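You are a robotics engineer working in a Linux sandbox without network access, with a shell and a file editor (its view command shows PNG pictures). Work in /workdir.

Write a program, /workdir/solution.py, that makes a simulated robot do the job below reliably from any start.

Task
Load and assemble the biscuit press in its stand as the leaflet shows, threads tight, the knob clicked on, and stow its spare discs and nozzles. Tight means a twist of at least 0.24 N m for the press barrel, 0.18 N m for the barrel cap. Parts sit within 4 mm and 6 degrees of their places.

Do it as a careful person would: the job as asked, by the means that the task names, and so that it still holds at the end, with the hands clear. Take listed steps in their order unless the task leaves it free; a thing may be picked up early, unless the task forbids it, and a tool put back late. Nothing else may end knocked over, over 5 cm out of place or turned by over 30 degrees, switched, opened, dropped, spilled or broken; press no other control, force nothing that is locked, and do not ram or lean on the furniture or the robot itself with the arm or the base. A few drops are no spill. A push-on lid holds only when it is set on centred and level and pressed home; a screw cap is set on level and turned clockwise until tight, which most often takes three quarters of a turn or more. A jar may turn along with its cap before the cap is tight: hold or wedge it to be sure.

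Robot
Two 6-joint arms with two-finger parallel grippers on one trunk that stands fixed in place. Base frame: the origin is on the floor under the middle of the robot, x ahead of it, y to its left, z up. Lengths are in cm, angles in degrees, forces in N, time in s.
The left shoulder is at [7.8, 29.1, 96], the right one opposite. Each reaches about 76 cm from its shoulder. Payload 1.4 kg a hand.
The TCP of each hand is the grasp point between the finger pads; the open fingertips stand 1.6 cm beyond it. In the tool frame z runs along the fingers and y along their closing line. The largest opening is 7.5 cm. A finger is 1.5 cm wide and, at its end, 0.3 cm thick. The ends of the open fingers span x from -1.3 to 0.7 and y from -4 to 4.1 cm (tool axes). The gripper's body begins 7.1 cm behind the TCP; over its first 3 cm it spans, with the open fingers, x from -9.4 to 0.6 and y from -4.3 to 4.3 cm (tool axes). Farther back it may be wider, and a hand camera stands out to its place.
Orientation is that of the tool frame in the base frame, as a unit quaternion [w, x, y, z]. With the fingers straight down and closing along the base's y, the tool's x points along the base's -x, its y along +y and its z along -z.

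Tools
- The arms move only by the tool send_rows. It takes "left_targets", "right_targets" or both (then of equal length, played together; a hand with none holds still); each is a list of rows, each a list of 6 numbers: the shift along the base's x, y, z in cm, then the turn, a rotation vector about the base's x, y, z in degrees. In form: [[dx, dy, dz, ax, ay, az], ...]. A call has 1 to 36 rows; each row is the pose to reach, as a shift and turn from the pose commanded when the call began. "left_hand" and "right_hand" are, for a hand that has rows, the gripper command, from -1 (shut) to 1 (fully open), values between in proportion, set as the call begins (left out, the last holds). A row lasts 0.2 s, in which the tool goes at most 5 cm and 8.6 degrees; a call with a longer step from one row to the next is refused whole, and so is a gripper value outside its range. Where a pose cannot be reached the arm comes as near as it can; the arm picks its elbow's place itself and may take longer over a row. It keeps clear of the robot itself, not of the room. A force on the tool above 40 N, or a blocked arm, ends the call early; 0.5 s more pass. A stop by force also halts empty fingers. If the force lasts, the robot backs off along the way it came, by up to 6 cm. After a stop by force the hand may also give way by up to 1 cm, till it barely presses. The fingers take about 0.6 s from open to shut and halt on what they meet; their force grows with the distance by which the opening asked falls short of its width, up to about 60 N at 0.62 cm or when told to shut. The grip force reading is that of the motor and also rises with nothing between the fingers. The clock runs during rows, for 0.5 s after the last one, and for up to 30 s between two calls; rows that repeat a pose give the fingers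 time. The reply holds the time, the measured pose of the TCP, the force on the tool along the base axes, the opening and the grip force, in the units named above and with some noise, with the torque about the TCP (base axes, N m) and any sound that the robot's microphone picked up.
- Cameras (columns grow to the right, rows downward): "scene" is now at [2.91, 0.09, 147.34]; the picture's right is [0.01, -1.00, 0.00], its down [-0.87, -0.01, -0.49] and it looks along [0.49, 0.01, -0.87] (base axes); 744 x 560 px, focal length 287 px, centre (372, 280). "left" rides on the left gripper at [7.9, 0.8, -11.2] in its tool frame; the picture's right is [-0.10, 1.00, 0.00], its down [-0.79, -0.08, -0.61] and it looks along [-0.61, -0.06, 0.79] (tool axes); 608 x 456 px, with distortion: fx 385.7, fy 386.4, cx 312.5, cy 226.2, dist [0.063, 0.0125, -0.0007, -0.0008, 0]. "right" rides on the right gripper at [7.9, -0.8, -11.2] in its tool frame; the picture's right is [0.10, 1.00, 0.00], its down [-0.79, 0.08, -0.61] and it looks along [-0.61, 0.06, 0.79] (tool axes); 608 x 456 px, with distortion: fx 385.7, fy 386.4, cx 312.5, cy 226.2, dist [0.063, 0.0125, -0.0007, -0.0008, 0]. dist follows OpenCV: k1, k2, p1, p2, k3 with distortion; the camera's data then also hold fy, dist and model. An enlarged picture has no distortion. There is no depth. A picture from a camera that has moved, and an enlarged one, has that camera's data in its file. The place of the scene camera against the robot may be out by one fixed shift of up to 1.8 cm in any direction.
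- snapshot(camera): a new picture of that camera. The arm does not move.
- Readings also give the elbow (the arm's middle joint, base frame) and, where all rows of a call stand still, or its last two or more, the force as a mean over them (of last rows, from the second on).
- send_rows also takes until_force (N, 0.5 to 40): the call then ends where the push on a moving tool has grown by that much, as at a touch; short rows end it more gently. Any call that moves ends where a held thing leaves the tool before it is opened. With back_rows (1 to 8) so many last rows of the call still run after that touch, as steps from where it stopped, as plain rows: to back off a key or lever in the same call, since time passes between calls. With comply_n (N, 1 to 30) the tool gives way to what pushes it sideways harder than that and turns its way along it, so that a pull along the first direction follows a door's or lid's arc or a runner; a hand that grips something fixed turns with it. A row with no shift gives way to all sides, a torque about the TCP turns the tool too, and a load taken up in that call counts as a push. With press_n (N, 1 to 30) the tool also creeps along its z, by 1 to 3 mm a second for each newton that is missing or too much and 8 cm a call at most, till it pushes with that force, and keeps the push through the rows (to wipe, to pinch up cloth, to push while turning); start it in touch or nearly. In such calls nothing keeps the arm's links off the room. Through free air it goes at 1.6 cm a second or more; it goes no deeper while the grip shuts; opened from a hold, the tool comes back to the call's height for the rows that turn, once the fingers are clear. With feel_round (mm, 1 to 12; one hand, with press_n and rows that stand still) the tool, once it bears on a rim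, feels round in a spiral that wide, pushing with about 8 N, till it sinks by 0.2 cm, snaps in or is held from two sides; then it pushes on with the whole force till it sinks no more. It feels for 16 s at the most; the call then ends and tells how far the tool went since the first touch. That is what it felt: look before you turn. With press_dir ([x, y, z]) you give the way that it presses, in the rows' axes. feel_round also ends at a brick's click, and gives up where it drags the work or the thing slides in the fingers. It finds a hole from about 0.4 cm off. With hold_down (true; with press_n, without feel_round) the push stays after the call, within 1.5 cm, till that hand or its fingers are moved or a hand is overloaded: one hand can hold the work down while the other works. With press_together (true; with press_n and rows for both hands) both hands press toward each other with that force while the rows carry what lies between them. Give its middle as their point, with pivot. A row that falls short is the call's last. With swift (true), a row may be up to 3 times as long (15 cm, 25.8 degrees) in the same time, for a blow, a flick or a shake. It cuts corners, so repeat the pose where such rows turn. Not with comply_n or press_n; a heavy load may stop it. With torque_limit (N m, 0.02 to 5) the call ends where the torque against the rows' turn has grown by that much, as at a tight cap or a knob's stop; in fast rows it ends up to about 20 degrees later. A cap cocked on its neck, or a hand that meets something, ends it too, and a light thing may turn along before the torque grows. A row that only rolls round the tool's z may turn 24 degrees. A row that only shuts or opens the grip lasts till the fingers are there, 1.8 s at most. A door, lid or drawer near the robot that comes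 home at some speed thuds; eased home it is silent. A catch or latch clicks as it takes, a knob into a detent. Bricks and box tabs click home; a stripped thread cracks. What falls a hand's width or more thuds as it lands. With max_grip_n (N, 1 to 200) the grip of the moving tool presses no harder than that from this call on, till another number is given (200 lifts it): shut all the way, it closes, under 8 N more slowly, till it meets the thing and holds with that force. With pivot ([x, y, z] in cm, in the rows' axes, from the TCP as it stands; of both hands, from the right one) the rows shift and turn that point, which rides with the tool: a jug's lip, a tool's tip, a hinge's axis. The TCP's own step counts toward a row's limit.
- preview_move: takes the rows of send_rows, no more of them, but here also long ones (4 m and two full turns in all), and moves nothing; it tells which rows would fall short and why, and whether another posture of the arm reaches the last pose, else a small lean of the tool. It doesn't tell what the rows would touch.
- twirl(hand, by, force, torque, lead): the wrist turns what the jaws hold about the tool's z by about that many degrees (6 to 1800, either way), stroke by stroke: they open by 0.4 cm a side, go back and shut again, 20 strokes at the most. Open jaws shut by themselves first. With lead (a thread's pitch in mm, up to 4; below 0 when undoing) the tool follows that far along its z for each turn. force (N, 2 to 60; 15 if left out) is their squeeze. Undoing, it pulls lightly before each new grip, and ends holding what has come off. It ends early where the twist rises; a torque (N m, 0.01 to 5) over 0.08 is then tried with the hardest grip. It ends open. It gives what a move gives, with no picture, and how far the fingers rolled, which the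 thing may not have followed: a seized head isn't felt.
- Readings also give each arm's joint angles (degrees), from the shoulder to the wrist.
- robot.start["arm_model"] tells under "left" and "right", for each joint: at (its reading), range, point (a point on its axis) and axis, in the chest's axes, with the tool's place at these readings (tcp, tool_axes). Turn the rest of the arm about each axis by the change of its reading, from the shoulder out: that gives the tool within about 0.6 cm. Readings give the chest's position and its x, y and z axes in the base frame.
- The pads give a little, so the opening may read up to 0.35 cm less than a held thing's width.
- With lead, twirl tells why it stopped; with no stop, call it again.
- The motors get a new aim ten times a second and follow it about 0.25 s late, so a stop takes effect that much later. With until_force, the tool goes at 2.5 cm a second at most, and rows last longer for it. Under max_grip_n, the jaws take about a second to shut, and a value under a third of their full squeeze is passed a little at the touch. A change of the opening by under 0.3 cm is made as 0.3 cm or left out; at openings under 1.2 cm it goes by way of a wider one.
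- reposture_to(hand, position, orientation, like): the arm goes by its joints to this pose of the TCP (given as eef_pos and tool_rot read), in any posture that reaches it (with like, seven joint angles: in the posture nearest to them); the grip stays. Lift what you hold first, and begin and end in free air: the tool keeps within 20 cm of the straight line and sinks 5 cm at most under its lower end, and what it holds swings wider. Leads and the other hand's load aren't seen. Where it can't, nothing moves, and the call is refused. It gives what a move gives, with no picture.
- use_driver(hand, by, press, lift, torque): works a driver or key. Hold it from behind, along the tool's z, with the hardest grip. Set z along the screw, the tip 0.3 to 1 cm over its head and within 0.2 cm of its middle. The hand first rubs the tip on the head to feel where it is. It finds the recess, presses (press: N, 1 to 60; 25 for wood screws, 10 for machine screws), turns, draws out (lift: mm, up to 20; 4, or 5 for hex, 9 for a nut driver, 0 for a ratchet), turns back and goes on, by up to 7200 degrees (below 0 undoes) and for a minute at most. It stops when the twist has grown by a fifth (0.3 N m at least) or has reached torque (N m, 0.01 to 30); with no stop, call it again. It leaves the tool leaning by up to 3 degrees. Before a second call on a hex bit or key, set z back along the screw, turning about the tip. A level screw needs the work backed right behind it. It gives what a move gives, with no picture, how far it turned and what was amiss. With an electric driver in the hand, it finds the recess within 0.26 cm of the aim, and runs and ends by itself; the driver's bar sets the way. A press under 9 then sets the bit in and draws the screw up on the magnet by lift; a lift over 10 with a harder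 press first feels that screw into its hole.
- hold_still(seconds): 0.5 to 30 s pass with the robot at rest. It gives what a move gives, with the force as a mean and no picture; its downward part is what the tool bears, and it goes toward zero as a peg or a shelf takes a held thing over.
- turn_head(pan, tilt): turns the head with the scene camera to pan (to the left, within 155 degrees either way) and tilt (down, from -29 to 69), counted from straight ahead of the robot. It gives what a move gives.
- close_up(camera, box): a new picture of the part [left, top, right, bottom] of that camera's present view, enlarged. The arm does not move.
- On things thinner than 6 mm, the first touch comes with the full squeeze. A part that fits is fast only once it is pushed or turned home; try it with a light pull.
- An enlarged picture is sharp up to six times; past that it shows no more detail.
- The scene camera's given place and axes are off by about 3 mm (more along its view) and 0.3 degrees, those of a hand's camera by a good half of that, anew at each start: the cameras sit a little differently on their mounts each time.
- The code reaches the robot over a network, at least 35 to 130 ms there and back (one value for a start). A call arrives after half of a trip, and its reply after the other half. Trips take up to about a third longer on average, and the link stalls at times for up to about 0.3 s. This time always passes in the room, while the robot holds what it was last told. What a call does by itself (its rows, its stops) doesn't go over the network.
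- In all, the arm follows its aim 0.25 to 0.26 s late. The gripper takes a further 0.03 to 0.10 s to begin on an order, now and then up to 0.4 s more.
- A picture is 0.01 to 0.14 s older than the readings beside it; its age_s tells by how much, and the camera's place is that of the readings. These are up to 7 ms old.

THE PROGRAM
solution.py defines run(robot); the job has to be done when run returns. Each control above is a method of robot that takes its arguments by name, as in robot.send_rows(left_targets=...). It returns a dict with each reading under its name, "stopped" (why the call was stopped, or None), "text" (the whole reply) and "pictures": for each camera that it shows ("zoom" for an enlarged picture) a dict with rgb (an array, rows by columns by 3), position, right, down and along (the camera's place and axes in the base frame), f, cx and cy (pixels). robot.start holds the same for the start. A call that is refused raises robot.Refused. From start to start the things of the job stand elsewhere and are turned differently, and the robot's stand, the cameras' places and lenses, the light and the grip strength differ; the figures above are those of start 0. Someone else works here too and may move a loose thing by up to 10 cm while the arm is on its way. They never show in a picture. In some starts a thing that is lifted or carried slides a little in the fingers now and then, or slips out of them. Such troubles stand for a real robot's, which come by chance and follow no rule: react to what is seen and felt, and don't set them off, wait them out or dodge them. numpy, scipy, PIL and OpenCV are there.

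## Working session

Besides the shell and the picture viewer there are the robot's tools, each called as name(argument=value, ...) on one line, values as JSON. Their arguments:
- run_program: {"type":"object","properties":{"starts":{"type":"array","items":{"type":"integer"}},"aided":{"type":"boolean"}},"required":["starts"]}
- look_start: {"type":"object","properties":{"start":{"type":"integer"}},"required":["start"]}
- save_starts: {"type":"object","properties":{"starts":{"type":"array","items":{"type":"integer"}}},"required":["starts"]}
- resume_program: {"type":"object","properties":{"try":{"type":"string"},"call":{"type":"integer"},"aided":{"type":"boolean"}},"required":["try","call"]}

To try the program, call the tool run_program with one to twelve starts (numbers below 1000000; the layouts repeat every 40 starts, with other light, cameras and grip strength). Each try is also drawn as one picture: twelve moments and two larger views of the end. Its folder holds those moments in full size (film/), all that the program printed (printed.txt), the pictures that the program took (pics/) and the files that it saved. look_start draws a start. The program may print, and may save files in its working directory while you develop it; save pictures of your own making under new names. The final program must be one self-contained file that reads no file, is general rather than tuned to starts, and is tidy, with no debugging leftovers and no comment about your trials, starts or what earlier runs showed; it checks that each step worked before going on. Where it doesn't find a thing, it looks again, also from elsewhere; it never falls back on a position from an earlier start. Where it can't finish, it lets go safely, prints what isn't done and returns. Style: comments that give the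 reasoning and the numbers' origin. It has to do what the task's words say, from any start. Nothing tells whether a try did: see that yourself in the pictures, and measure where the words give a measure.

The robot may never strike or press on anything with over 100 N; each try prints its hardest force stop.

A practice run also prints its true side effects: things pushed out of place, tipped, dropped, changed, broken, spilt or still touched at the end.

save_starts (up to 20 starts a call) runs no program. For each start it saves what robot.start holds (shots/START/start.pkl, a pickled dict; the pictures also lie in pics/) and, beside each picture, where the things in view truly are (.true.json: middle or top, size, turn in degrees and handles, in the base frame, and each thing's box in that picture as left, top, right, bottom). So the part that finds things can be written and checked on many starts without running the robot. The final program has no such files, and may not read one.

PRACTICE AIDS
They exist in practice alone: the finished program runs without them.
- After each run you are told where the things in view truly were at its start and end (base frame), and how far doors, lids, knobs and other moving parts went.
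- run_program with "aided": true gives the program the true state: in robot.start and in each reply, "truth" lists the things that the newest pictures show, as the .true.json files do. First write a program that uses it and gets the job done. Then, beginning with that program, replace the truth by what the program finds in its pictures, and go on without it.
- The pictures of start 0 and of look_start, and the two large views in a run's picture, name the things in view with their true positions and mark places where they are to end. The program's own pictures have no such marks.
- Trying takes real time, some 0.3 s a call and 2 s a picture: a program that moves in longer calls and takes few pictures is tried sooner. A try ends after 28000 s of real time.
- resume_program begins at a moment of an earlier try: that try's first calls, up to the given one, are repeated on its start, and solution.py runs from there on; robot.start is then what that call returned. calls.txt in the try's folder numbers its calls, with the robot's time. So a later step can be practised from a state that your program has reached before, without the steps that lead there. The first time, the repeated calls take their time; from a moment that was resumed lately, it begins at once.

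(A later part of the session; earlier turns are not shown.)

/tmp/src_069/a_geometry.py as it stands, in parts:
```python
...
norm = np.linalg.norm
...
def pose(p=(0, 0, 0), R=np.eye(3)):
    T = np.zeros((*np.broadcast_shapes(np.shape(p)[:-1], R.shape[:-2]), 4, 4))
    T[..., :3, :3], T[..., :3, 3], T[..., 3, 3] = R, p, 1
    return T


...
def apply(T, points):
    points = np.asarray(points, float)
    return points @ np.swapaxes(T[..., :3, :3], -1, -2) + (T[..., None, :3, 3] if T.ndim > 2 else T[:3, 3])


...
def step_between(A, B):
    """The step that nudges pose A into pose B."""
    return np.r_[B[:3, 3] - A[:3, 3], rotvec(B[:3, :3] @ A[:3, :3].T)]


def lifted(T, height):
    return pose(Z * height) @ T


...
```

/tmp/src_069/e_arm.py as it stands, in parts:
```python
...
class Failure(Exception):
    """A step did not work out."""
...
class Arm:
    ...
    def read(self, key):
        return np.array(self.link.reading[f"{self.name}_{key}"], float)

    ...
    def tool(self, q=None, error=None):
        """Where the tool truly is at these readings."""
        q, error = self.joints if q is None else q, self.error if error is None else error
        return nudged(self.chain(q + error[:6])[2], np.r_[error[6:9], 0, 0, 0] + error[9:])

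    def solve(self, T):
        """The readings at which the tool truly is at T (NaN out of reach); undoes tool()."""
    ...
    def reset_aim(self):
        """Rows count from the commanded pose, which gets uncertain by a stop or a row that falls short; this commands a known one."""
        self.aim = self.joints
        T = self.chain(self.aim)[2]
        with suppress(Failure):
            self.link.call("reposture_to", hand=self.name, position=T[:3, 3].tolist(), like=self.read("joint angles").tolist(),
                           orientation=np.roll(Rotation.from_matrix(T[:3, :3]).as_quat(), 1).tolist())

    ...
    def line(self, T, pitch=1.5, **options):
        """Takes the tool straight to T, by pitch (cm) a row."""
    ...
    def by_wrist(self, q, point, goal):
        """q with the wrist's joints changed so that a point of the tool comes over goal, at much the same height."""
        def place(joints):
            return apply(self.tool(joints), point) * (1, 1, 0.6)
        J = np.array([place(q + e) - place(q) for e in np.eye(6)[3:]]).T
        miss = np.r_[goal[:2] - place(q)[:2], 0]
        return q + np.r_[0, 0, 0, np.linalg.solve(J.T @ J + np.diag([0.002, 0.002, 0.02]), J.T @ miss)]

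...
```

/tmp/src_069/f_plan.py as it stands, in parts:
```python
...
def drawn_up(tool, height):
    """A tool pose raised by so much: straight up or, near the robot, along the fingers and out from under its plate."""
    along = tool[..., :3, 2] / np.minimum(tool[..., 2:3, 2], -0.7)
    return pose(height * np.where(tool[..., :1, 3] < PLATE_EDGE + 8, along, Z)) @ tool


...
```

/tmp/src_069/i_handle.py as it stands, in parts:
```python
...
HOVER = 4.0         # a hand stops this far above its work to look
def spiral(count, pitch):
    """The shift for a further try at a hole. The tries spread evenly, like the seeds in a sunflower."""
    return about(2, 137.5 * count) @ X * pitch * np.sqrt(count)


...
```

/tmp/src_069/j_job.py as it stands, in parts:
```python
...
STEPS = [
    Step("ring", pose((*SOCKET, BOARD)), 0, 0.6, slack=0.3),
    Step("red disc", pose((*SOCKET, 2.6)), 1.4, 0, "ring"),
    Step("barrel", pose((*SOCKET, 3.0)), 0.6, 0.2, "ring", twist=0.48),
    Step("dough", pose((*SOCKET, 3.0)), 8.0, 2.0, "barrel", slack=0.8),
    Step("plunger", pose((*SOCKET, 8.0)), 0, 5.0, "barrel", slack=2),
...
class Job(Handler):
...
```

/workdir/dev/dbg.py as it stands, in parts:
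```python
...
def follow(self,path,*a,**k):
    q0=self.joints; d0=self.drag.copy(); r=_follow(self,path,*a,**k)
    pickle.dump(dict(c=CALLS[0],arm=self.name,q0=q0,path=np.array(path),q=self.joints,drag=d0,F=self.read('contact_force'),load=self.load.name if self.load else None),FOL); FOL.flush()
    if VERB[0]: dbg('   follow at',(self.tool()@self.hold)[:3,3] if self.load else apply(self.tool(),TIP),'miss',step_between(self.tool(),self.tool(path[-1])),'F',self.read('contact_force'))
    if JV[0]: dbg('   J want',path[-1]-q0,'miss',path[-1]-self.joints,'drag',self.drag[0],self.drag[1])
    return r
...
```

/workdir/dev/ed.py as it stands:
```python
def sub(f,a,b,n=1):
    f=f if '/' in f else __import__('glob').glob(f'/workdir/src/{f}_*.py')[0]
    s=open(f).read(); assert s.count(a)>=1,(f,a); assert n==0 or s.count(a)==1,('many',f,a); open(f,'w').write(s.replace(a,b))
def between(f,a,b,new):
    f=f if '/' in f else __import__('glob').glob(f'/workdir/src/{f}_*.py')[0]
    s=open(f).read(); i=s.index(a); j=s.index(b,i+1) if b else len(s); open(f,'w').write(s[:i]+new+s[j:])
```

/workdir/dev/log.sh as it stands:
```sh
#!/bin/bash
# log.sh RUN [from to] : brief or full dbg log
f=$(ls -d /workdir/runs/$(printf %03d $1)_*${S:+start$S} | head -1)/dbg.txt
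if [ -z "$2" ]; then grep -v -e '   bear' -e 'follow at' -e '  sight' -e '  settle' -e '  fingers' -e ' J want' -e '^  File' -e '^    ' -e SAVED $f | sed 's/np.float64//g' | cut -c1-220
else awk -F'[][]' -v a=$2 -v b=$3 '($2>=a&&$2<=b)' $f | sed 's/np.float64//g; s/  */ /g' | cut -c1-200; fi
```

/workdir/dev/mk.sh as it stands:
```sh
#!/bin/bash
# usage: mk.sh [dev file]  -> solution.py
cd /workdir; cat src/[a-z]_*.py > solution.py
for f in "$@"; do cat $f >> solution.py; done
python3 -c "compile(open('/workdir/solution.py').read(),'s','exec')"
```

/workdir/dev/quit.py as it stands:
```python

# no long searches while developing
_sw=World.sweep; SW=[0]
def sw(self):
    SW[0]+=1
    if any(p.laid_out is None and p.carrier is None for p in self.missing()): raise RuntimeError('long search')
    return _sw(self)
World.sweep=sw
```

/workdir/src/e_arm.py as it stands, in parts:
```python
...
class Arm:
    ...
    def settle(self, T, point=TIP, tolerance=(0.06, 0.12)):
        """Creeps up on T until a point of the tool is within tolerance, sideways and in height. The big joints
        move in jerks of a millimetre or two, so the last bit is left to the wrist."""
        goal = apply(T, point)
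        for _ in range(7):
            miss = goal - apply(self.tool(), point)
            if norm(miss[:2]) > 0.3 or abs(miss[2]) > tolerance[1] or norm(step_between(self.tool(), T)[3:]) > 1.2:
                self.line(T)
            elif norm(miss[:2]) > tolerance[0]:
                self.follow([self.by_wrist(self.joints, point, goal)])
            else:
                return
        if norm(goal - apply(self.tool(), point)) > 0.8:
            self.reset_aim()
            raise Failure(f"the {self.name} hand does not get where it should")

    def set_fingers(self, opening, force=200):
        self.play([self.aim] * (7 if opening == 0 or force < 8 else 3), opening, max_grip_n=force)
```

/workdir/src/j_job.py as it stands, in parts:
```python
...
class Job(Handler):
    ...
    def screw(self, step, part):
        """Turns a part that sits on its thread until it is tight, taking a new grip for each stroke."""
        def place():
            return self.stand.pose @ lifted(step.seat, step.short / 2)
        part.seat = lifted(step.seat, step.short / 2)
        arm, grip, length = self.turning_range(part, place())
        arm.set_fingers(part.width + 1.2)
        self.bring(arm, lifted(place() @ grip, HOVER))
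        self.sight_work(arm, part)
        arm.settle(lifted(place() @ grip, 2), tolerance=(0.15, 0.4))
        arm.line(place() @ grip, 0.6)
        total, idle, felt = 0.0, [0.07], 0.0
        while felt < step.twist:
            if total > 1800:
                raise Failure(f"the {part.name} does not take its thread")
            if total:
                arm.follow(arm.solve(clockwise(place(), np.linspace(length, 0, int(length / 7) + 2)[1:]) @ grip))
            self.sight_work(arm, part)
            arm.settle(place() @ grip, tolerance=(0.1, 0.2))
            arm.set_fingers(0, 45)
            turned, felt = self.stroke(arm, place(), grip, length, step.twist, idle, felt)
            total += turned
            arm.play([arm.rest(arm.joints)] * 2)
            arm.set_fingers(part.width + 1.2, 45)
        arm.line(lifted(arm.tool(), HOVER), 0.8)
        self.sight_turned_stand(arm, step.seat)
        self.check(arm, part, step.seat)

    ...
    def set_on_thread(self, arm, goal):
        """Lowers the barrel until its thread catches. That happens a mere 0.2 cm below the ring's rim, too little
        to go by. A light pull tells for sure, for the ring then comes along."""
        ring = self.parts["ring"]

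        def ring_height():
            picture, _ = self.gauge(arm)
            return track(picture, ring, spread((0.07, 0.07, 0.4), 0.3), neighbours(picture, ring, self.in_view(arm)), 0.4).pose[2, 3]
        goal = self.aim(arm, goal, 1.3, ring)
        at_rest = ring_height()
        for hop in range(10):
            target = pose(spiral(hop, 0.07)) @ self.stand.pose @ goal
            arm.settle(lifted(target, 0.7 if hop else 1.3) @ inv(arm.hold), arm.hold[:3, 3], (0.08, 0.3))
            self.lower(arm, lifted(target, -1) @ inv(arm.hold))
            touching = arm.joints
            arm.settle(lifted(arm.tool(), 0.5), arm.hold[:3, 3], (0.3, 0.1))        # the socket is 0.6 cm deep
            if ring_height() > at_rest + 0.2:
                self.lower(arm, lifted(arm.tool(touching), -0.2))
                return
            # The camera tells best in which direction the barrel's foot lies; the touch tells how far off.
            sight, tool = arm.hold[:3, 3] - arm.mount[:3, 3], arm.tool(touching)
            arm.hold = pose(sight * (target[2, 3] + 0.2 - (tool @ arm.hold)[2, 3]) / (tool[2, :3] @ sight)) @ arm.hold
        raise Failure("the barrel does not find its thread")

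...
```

View /workdir/view/m.png

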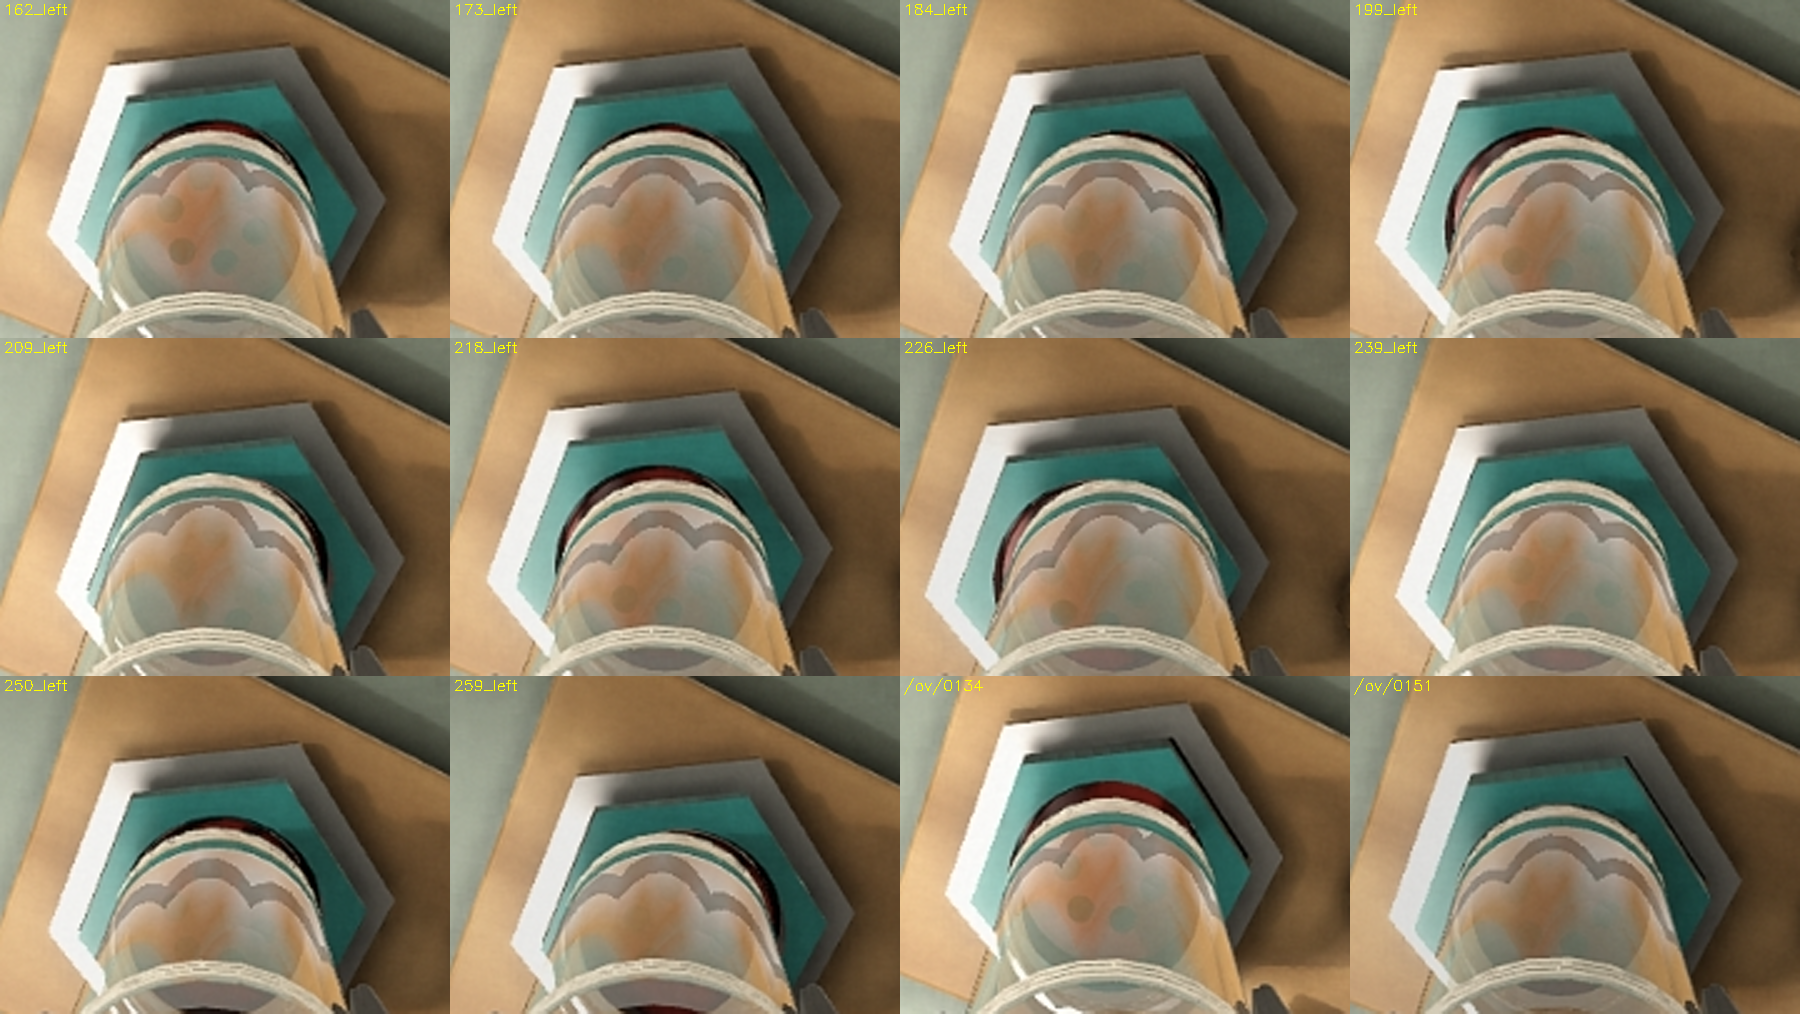

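```bash
cd /workdir; for d in runs/04[2-9]_* runs/0[5-7]*; do [ -f $d/dbg.txt ] || continue; n=$(grep -c 'gauge barrel' $d/dbg.txt); [ $n -gt 0 ] && echo -n "${d#runs/}:$((n-1)) "; done; echo; for d in runs/04[2-9]_* runs/0[5-7]*; do [ -f $d/dbg.txt ] || continue; n=$(grep -c 'gauge barrel' $d/dbg.txt); if [ $n -gt 3 ]; then echo $d; a=$(grep 'gauge barrel' $d/dbg.txt | head -1 | sed 's/^.\([0-9]*\).*/\1/'); b=$(grep 'gauge barrel' $d/dbg.txt | tail -1 | sed 's/^.\([0-9]*\).*/\1/'); awk -F'[][]' -v a=$a -v b=$b '($2>=a&&$2<=b)' $d/dbg.txt | grep -e 'gauge barrel' -e '] lower' | sed 's/ el cap.*//; s/  */ /g' | cut -c1-140; fi; done | head -120
```

```text
050_start0:1 050_start17:1 050_start19:2 050_start22:1 050_start31:2 050_start38:2 052_start1:3 052_start6:6 052_start7:3 056_start17:1 056_start20:1 056_start22:1 056_start33:3 056_start38:2 056_start7:1 062_start49:3 062_start51:1 062_start53:1 062_start54:1 062_start55:1 067_start50:2 067_start56:3 067_start58:1 070_start63:1 
runs/052_start1
[228] gauge barrel True sc 0.34 load [-5.92 0.01 4.8 ] d ring[50.7, 3.4, 76.0]y138t0 barrel[50.7, 3.5, 82.7]y-72t0
[239] lower 1.2535387534657758 0.0s
[241] gauge barrel True sc 0.28 load [-5.86 -0.24 4.34] d ring[50.6, 3.5, 76.0]y138t0 barrel[50.5, 3.6, 82.2]y-71t1
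[247] lower 1.238071339454521 0.0s
[249] gauge barrel True sc 0.28 load [-5.7 -0.04 4.48] d ring[50.6, 3.5, 76.0]y138t0 barrel[50.5, 3.3, 82.4]y-71t1
[255] lower 1.0383942889637154 0.0s
[257] gauge barrel True sc 0.33 load [-5.84 -0.07 4.2 ] d ring[50.6, 3.5, 76.5]y139t1 barrel[50.6, 3.5, 82.1]y-71t1
runs/052_start6
[200] gauge barrel True sc 0.32 load [-5.89 0.05 4.76] d ring[49.9, 17.7, 76.0]y-32t0 barrel[49.9, 17.7, 83.0]y138t0
[207] lower 0.9815613687486575 0.0s
[211] gauge barrel True sc 0.29 load [-5.8 0.11 3.95] d ring[49.9, 17.7, 76.0]y-32t0 barrel[50.0, 17.6, 82.2]y138t0
[215] lower 1.1963827601057488 0.0s
[219] gauge barrel True sc 0.30 load [-5.83 0.27 4.16] d ring[49.9, 17.7, 76.0]y-32t0 barrel[50.1, 17.7, 82.3]y138t0
[225] lower 1.1968022817321469 0.0s
[227] gauge barrel True sc 0.29 load [-5.68 0.25 4.03] d ring[49.9, 17.7, 76.0]y-32t0 barrel[50.2, 17.6, 82.2]y138t1
[233] lower 1.171018685986894 0.0s
[235] gauge barrel True sc 0.29 load [-5.91 0.3 4.31] d ring[49.9, 17.7, 76.0]y-32t0 barrel[50.2, 17.8, 82.3]y139t0
[239] lower 1.2258654385273644 0.0s
[243] gauge barrel True sc 0.29 load [-5.71 -0.13 4.38] d ring[49.9, 17.7, 76.0]y-32t0 barrel[49.8, 17.7, 82.4]y138t1
[251] lower 0.9829004784016888 0.0s
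[254] gauge barrel True sc 0.25 load [-5.8 0.07 4.03] d ring[49.9, 17.7, 76.5]y-32t1 barrel[50.1, 17.7, 82.1]y139t1
runs/052_start7
[195] gauge barrel True sc 0.33 load [-5.66 0.1 4.66] d ring[49.8, 9.3, 76.0]y-151t0 barrel[49.8, 9.2, 82.9]y-36t1
[205] lower 0.879469916687242 0.0s
[209] gauge barrel True sc 0.33 load [-5.91 -0.05 3.95] d ring[49.8, 9.3, 76.0]y-151t0 barrel[49.7, 9.5, 82.2]y-36t0
[216] lower 1.212987771501247 0.0s
[220] gauge barrel True sc 0.30 load [-5.82 -0.09 4.18] d ring[49.8, 9.3, 76.0]y-151t0 barrel[49.6, 9.3, 82.3]y-37t1
[229] lower 1.027736588871008 0.0s
[232] gauge barrel True sc 0.28 load [-5.69 -0.05 3.86] d ring[49.7, 9.2, 76.4]y-151t0 barrel[49.6, 9.3, 82.0]y-37t0
runs/056_start33
[206] gauge barrel True sc 0.34 load [-5.7 0.1 4.75] d ring[36.0, 8.0, 76.0]y40t0 barrel[36.1, 8.0, 82.9]y-39t0
[213] lower 1.1130529258175983 0.0s
[215] gauge barrel True sc 0.32 load [-5.85 0.07 4.18] d ring[36.0, 8.0, 76.0]y40t0 barrel[36.1, 8.1, 82.3]y-39t1
[219] lower 1.2069946611417919 0.0s
[222] gauge barrel True sc 0.29 load [-5.83 0.1 4.19] d ring[36.0, 8.0, 76.0]y40t0 barrel[36.1, 8.1, 82.3]y-39t0
[229] lower 0.990037717965123 0.0s
[231] gauge barrel True sc 0.26 load [-5.76 -0.03 4.03] d ring[35.9, 8.0, 76.6]y40t0 barrel[35.9, 8.0, 82.2]y-39t0
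runs/062_start49
[133] gauge barrel True sc 0.34 load [-5.78 -0.06 4.87] d ring[43.5, 3.7, 76.0]y40t0 barrel[43.4, 3.7, 83.0]y-157t1
[140] lower 1.0496985618590315 0.1s
[147] gauge barrel True sc 0.33 load [-5.86 -0.03 4.06] d ring[43.5, 3.7, 76.0]y40t0 barrel[43.4, 3.8, 82.2]y-157t1
[155] lower 1.1861086836797199 0.0s
[158] gauge barrel True sc 0.31 load [-5.86 -0.03 4.29] d ring[43.5, 3.7, 76.0]y40t0 barrel[43.4, 3.8, 82.3]y-157t1
[166] lower 1.0460861583426038 0.1s
[168] gauge barrel True sc 0.34 load [-5.71 0.02 4.1 ] d ring[43.6, 3.7, 76.5]y40t1 barrel[43.5, 3.6, 82.1]y-157t1
runs/067_start56
[160] gauge barrel True sc 0.35 load [-5.8 0.01 4.91] d ring[39.6, 7.3, 76.0]y-91t0 barrel[39.7, 7.4, 83.1]y-163t1
[167] lower 0.8791111578991178 0.1s
[171] gauge barrel True sc 0.35 load [-5.65 -0.01 3.91] d ring[39.7, 7.3, 76.0]y-91t0 barrel[39.7, 7.3, 82.1]y-163t0
[181] lower 1.1978231279488654 0.0s
[185] gauge barrel True sc 0.36 load [-5.71 -0.16 4.17] d ring[39.7, 7.3, 76.0]y-91t0 barrel[39.5, 7.4, 82.3]y-163t0
[192] lower 1.051146671897044 0.0s
[194] gauge barrel True sc 0.33 load [-5.77 -0.02 3.86] d ring[39.7, 7.4, 76.4]y-91t0 barrel[39.7, 7.4, 82.0]y-163t0
```

```bash
cd /workdir; S=6 dev/log.sh 52 200 256 | grep -e 'follow at' -e lower -e settle -e sight_load | sed 's/miss .*F/F/' | cut -c1-130; S=56 dev/log.sh 67 160 195 | grep -e 'follow at' -e lower -e settle -e sight_load | sed 's/miss .*F/F/' | cut -c1-130
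```

```text
[200] sight_load barrel True sc 0.32 0.32/0.32 col 0.52 seen 70 cam [-0. 0. -0. 0. 0. 0.] body [ 0.01 0. 0. 0.01 -0.04 -0.01]
[200] settle 0 calls, miss [-0.03 -0.05 0.14] [-0.5 0.51 0.36]
[201] follow at [50.39 16.56 77.3 ] F [0. 0. 0.4]
[202] follow at [50.36 16.57 76.97] F [ 0. 0.7 -0.8]
[203] follow at [50.28 16.49 76.59] F [-2.2 -0.2 -0.5]
[204] follow at [50.64 16.52 76.57] F [-0.4 0. -0.5]
[205] follow at [50.59 16.48 76.46] F [ 1. -0.9 2.9]
[206] follow at [50.62 16.47 76.5 ] F [1.8 0.2 3.7]
[207] follow at [50.62 16.47 76.5 ] F [ 1. -0.9 4.8]
[207] lower 0.9815613687486575 0.0s
[210] settle 3 calls, miss [0.1 0.06 0.07] [-0.04 -0.2 0.1 ]
[211] sight_load barrel True sc 0.29 0.29/0.28 col 0.48 seen 69 cam [ 0. -0. 0. -0. -0. -0.] body [-0.03 0. -0. 0.07 0.21 -0.01]
[212] settle 1 calls, miss [ 0.08 -0.01 0.16] [-0.75 0.24 0.28]
[213] follow at [50.41 16.47 76.81] F [-0.9 0.7 -0.7]
[214] follow at [50.44 16.43 76.71] F [ 0.1 -0.5 3. ]
[215] follow at [50.49 16.42 76.71] F [ 0.7 -0.6 4.8]
[215] lower 1.1963827601057488 0.0s
[218] settle 3 calls, miss [-0.05 0.01 -0.06] [0. 0. 0.]
[219] sight_load barrel True sc 0.30 0.30/0.30 col 0.48 seen 69 cam [-0. -0. 0. 0. -0. -0.] body [ 0.04 0.09 -0.2 0.13 -0.08 -0. ]
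[221] settle 2 calls, miss [-0. -0.01 0.05] [-0.38 0.05 0.13]
[222] follow at [50.48 16.4 76.91] F [-0.9 1.1 -0.8]
[223] follow at [50.44 16.33 76.75] F [ 1.2 -0.2 1.4]
[224] follow at [50.45 16.38 76.7 ] F [ 0.4 -0.9 3.6]
[225] follow at [50.44 16.33 76.71] F [ 2.1 -0.2 4. ]
[225] lower 1.1968022817321469 0.0s
[226] settle 1 calls, miss [-0.09 0.02 0.08] [0.02 0.1 0. ]
[227] sight_load barrel True sc 0.29 0.29/0.29 col 0.47 seen 69 cam [-0. -0. 0. 0. -0. 0.] body [ 0.03 0.06 -0.17 0.02 0.05 -0.01]
[229] settle 2 calls, miss [-0. -0.01 0.11] [-0.19 0.19 0.05]
[230] follow at [50.52 16.66 76.92] F [-0.9 -0.2 -1.1]
[231] follow at [50.43 16.55 76.72] F [ 1.5 -0.9 1.4]
[232] follow at [50.44 16.59 76.71] F [-0.7 -0.6 1.3]
[233] follow at [50.47 16.49 76.68] F [0.2 0. 4.4]
[233] lower 1.171018685986894 0.0s
[234] settle 1 calls, miss [-0.15 0.03 -0.08] [0.05 0.3 0. ]
[235] sight_load barrel True sc 0.29 0.29/0.30 col 0.47 seen 67 cam [-0. -0. 0. -0. 0. -0.] body [ 0.05 0.13 -0.04 0.83 -0.3 0.01]
[236] settle 1 calls, miss [ 0.03 0.02 -0. ] [-0.1 0.02 0.19]
[237] follow at [49.9 16.55 76.75] F [-2.6 0.1 0.4]
[238] follow at [49.99 16.45 76.74] F [ 2.1 -0.5 3.1]
[239] follow at [50.05 16.44 76.74] F [ 2.2 -0.5 4.2]
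[239] lower 1.2258654385273644 0.0s
[242] settle 3 calls, miss [-0.09 0.02 -0.1 ] [0.05 0.3 0. ]
[243] sight_load barrel True sc 0.29 0.29/0.30 col 0.46 seen 67 cam [-0. -0. 0. 0. 0. 0.] body [ 0.03 0.03 -0.09 -0.01 -0.08 -0. ]
[246] settle 3 calls, miss [-0.06 0. 0.18] [ 0.2 0.12 -0.09]
[247] follow at [50.43 16.5 76.62] F [-1. 1.3 0.5]
[248] follow at [50.48 16.49 76.62] F [1.8 0.6 2.2]
[249] follow at [50.38 16.5 76.5 ] F [ 0.9 -0.2 2.8]
[250] follow at [50.38 16.5 76.5 ] F [-0.5 -0.5 1.9]
[251] follow at [50.44 16.49 76.5 ] F [ 1. -0.2 3. ]
[251] lower 0.9829004784016888 0.0s
[253] settle 2 calls, miss [ 0.02 -0. 0.03] [-0.02 -0.1 -0. ]
[254] sight_load barrel True sc 0.25 0.25/0.25 col 0.46 seen 67 cam [ 0. -0. 0. -0. -0. -0.] body [ 0.01 0.07 -0.05 0.4 0.01 -0. ]
[255] follow at [50.36 16.48 76.59] F [-0.5 0.4 -0.5]
[256] follow at [50.36 16.48 76.55] F [1.2 1.1 2.6]
[160] sight_load barrel True sc 0.35 0.35/0.35 col 0.57 seen 71 cam [-0. -0. 0. -0. 0. 0.] body [ 0. 0. -0. 0.01 -0.01 -0. ]
[160] settle 0 calls, miss [-0.03 -0.02 -0.01] [ 0.15 -0.24 0.02]
[161] follow at [40.2 7.75 78.24] F [ 0. 0.9 -2. ]
[162] follow at [40.22 7.73 77.95] F [-1.1 1.5 -0.5]
[163] follow at [40.24 7.63 77.74] F [ 0.7 -0.9 -0.1]
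[164] follow at [40.29 7.86 77.48] F [ 0. -0.6 -0.6]
[165] follow at [40.23 7.5 77.2 ] F [ 0.2 0. -0.2]
[166] follow at [40.32 7.54 77.17] F [1.4 0. 1.4]
[167] follow at [40.36 7.62 77.14] F [-1.3 -1. 4.7]
[167] lower 0.8791111578991178 0.1s
[170] settle 3 calls, miss [ 0.07 -0.06 0.07] [-0.06 -0.08 0.1 ]
[171] sight_load barrel True sc 0.35 0.35/0.34 col 0.58 seen 71 cam [ 0. 0. 0. 0. -0. -0.] body [-0.05 -0.07 -0.01 -0.43 0.32 0. ]
[178] settle 7 calls, miss [ 0.08 -0.15 0.09] [ 0.62 -0.86 -0.06]
[179] follow at [39.97 7.91 77.5 ] F [-2. 0. 1.6]
[180] follow at [39.97 7.82 77.5 ] F [-0.6 -0.3 3. ]
[181] follow at [40.02 7.92 77.46] F [-0.6 0. 3.7]
[181] lower 1.1978231279488654 0.0s
[184] settle 3 calls, miss [-0.18 0.14 -0.08] [ 0.19 0.23 -0. ]
[185] sight_load barrel True sc 0.36 0.36/0.36 col 0.58 seen 70 cam [ 0. 0. 0. -0. 0. 0.] body [-0.09 -0.06 -0.22 -0.1 0.11 0. ]
[188] settle 3 calls, miss [0.01 0.04 0.08] [ 0.46 -0.28 -0.21]
[189] follow at [40.34 7.66 77.6 ] F [ 0.4 -0.2 -1. ]
[190] follow at [40.23 7.69 77.33] F [-0.2 -0.8 1.6]
[191] follow at [40.25 7.73 77.34] F [-0.2 -0.4 2.8]
[192] follow at [40.34 7.77 77.32] F [0.2 0.2 3.1]
[192] lower 1.051146671897044 0.0s
[193] settle 1 calls, miss [ 0.02 -0.02 0.09] [-0.19 -0.23 0. ]
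[194] sight_load barrel True sc 0.33 0.33/0.34 col 0.57 seen 70 cam [ 0. 0. 0. 0. 0. -0.] body [-0.16 -0.14 -0.22 -0.59 0.55 0.01]
[195] follow at [40.23 7.74 77.13] F [-1.2 0.6 -0.5]
```

```bash
cd /workdir; cat > /tmp/e7.py <<'EOF'
exec(open('/workdir/dev/ed.py').read())
between('e','        goal = apply(T, point)\n        for _ in range(7):','    def set_fingers','''        goal = apply(T, point)
        for count in range(12):
            sideways, height = np.multiply(tolerance, max(count - 4, 1))        # if that takes long, less will do
            miss = goal - apply(self.tool(), point)
            if norm(miss[:2]) > max(sideways, 0.3) or abs(miss[2]) > height or count < 7 and norm(step_between(self.tool(), T)[3:]) > 1.2:
                self.line(T)
            elif norm(miss[:2]) > sideways:
                self.follow([self.by_wrist(self.joints, point, goal)])
            else:
                return
        if norm(goal - apply(self.tool(), point)) > 0.8:
            self.reset_aim()
            raise Failure(f"the {self.name} hand does not get where it should")

    def rise(self, height):
        """Lifts the hand straight up or, at full stretch, by swinging the whole arm up: about 1.2 degrees for each cm."""
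        T = drawn_up(self.tool(), height)
        if self.solve(T)[2] > 22:
            self.line(T, 0.8)
        else:
            self.follow([self.joints - (0, 1.2 * height, 0, 0, 0, 0)])

''')
import re
for l in 'hij':
    f=glob.glob(f'/workdir/src/{l}_*.py')[0] if 'glob' in globals() else __import__('glob').glob(f'/workdir/src/{l}_*.py')[0]
    s=open(f).read()
    s2=re.sub(r'arm\.line\(drawn_up\(arm\.tool\(\), ([^()]*)\)(, 0\.8)?\)',r'arm.rise(\1)',s).replace('arm.line(lifted(arm.tool(), HOVER), 0.8)','arm.rise(HOVER)')
    open(f,'w').write(s2)
sub('j','''        for hop in range(10):
            target = pose(spiral(hop, 0.07))''','''        for hop in range(20):       # the foot has to come down within 0.1 cm, which it does every other time
            target = pose(spiral(hop, 0.04))''')
EOF
python3 /tmp/e7.py; grep -n 'rise(\|drawn_up(arm' src/*; cat > dev/exp25.py <<'EOF'

del STEPS[3:]
_sot=Job.set_on_thread; SOT=[0]
def sot(self,arm,goal):
    SOT[0]+=1
    if SOT[0]==1: raise Failure('forced')
    raise RuntimeError('enough')
Job.set_on_thread=sot
EOF
dev/mk.sh dev/dbg.py dev/exp11.py dev/quit.py dev/exp25.py
```

```text
src/e_arm.py:245:    def rise(self, height):
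src/h_world.py:215:                arm.rise(rise)
src/i_handle.py:207:            arm.rise(HOVER + 1)
src/i_handle.py:213:        arm.rise(HOVER)
src/i_handle.py:232:        arm.rise(rise)
src/j_job.py:101:        arm.rise(HOVER)
src/j_job.py:360:                arm.rise(2)
src/j_job.py:371:                arm.rise(5)       # it may have landed on end right between the fingers
```

run_program(starts=[63], aided=true)

```text
start 63: the program ran to its end; ended at 423 s after 186 calls; force stops 0; side effects: none; picture: runs/071_start63/film.png
truly, at the start (base frame, cm): press stand middle [50.4, -0.1, 74.9], turned -82.0 degrees; six-sided end ring middle [39.3, -9.7, 73.8], turned 6.0 degrees; pattern disc middle [40.6, -19.2, 75.4], turned -82.0 degrees; pattern disc middle [43.7, -26.2, 76.4], turned -82.0 degrees; pattern disc middle [39.3, -26.8, 76.4], turned -82.0 degrees; chilled dough roll middle [35.2, 3.0, 75.9], turned 95.0 degrees; plunger middle [30.0, 25.4, 77.6], turned -105.0 degrees; piping nozzle middle [51.2, -15.5, 74.9], turned 172.0 degrees; press barrel middle [33.0, 35.5, 75.3], turned 49.0 degrees; barrel cap middle [32.5, 14.9, 73.7], turned -157.0 degrees; plunger knob middle [44.4, 22.0, 74.4], turned -32.0 degrees; saucer middle [35.2, 3.0, 73.6], turned 95.0 degrees; drying block middle [41.1, -23.0, 74.4], turned -82.0 degrees; pineapple biscuit middle [38.2, 48.6, 74.5], turned 170.0 degrees; pineapple biscuit middle [32.3, 48.6, 74.5], turned -70.0 degrees; pineapple biscuit middle [38.2, 54.5, 74.5], turned 130.0 degrees
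truly, at the end (base frame, cm): press stand middle [50.4, -0.1, 74.9], turned -82.0 degrees; six-sided end ring middle [49.6, 5.6, 76.0], turned 38.0 degrees; pattern disc middle [49.6, 5.7, 75.8], turned -141.0 degrees; pattern disc middle [43.7, -26.2, 76.4], turned -82.0 degrees; pattern disc middle [39.3, -26.8, 76.4], turned -82.0 degrees; chilled dough roll middle [35.2, 3.0, 75.9], turned 95.0 degrees; plunger middle [30.0, 25.4, 77.6], turned -105.0 degrees; piping nozzle middle [51.2, -15.5, 74.9], turned 172.0 degrees; piping nozzle middle [51.1, -23.2, 74.9], turned 90.0 degrees; press barrel middle [52.6, 27.1, 78.0], turned -119.0 degrees; barrel cap middle [32.5, 14.9, 73.7], turned -157.0 degrees; plunger knob middle [44.4, 22.0, 74.4], turned -32.0 degrees; leaflet middle [68.2, 3.8, 86.3], turned -89.0 degrees; tub lid middle [51.0, 54.5, 74.7], turned -90.0 degrees; saucer middle [35.2, 3.0, 73.6], turned 95.0 degrees; biscuit sheet middle [35.3, 54.5, 73.4], turned -90.0 degrees
At the barrel: forced.
```

```bash
cd /workdir; S=63 dev/log.sh 71 | tail -40; ls runs 2>/dev/null | tail -3; wc -l src/*
```

```text
[19] {'stand': [49.7, 0.6, 75.1], 'drying block': [40.3, -22.4, 74.6], 'saucer': [34.6, 3.7, 73.8], 'ring': [38.6, -9.0, 74.0], 'cap': [31.9, 15.7, 74.0], 'barrel': [32.4, 36.3, 75.3], 'dough': [34.6, 3.7, 76.1], 'plunge
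[21] find_missing [] 0.0s
[37] take ('left', (1.0), 'tilt', (15.0)) 0.4s
[53] lower 0.053199475967204535 0.0s
[54] gauge ring True sc 0.61 load [-5.74  0.02  2.3 ] d ring[49.6, 5.6, 76.0]y38t0
[57] seated? ring (array([ 0.01, -0.06,  0.08]), (0.6)) 
[57] DONE ring t=116 d ring[49.6, 5.6, 76.0]y38t0
[59] find_missing [] 0.0s
[73] take ('right', (1.3), 'tilt', (23.0)) 0.5s
[92] lower -0.2923387206654695 0.0s
[93] gauge red disc True sc 0.51 load [-5.61 -0.17  4.08] n disc[49.4, 5.5, 77.2]y-142t0 n disc[43.7, -26.2, 76.4]y-82t93 n disc[39.3, -26.8, 76.4]y-82t93
[103] seated? red disc (array([0.13, 0.  , 0.04]), (0.7)) [0.35]
[103] DONE red disc t=192 n disc[49.6, 5.7, 75.8]y-141t0 n disc[43.7, -26.2, 76.4]y-82t93 n disc[39.3, -26.8, 76.4]y-82t93
[105] find_missing [] 0.0s
[125] lower 0.47911495794035375 0.0s
[136] take ('left', (0.4), 'tilt', (8.0)) 3.7s
[136] PRINT At the barrel: forced.
[146] lower 0.2940226768927374 0.0s
[155]   fallen barrel 8s [((0.09), (0.1), [50.5, -12.1, 81.3], 162), ((0.09), (0.11), [52.1, -12.4, 79.6], 20), ((0.08), (0.11), [50.1, -12.2, 81.7], 18)]
[155]   fallen barrel 8s [((0.6), (0.6), [52.2, 27.8, 77.9], 1), ((0.48), (0.48), [49.2, 25.8, 78.8], 39), ((0.26), (0.28), [51.0, 63.6, 79.2], 39)]
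[155]   fallen barrel 7s [((0.21), (0.34), [60.1, -7.9, 81.0], 41), ((0.2), (0.32), [56.5, -7.4, 80.2], 137), ((0.18), (0.19), [70.6, -19.9, 78.9], 43)]
[155]   fallen barrel 6s [((0.18), (0.24), [49.0, 27.3, 77.2], 35), ((0.14), (0.24), [50.4, 25.6, 77.3], 38), ((0.12), (0.22), [72.0, 62.0, 76.5], 121)]
[155] look_round {'stand': [50, 1, 75], 'drying': [40, -22, 75], 'saucer': [35, 4, 74], 'cap': [32, 16, 74], 'barrel': [52, 28, 78], 'dough': [35, 4, 76], 'plunge': [29, 26, 78], 'knob': [44, 23, 75], 'blue d': [38, -26,
[160]   fallen barrel 9s [((0.52), (0.52), [51.0, 29.0, 78.0], 15), ((0.34), (0.37), [51.8, 27.9, 78.1], 1), ((0.34), (0.36), [51.8, 27.9, 78.1], 2)]
[168]   fallen barrel 10s [((0.39), (0.45), [50.8, 26.8, 78.4], 20), ((0.24), (0.36), [51.9, 28.2, 78.0], 1), ((0.23), (0.35), [51.9, 28.2, 78.0], 2)]
[176]   fallen barrel 7s [((0.32), (0.48), [51.1, 29.6, 78.0], 23), ((0.22), (0.23), [54.7, 48.0, 78.5], 158), ((0.14), (0.32), [51.9, 27.6, 78.0], 2)]
[184]   fallen barrel 10s [((0.28), (0.43), [50.8, 27.0, 78.4], 20), ((0.27), (0.47), [51.0, 26.9, 78.2], 19), ((0.26), (0.45), [51.6, 26.3, 78.3], 23)]
[184] SEEK barrel [[52.0, 28.0, 78.0], [52.0, 28.0, 78.0]] -> None 38s barrel[52.6, 27.1, 78.0]y-119t0 el cap[32.5, 14.9, 73.7]y-157t0
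[184] Traceback (most recent call last):
RuntimeError: long search

[184] TIMES {'reposture_to': [10.0, 11.0], 'send_rows': [127.0, 151.0], 'turn_head': [1.0, 1.0], 'snapshot': [38.0, 26.0], 'close_up': [8.0, 4.0]} cpu 98 wall 290
069_start63
070_start63
071_start63
   102 src/a_geometry.py
   111 src/b_shapes.py
   336 src/c_vision.py
   155 src/d_parts.py
   254 src/e_arm.py
   181 src/f_plan.py
   131 src/g_survey.py
   345 src/h_world.py
   285 src/i_handle.py
   442 src/j_job.py
  2342 total
```

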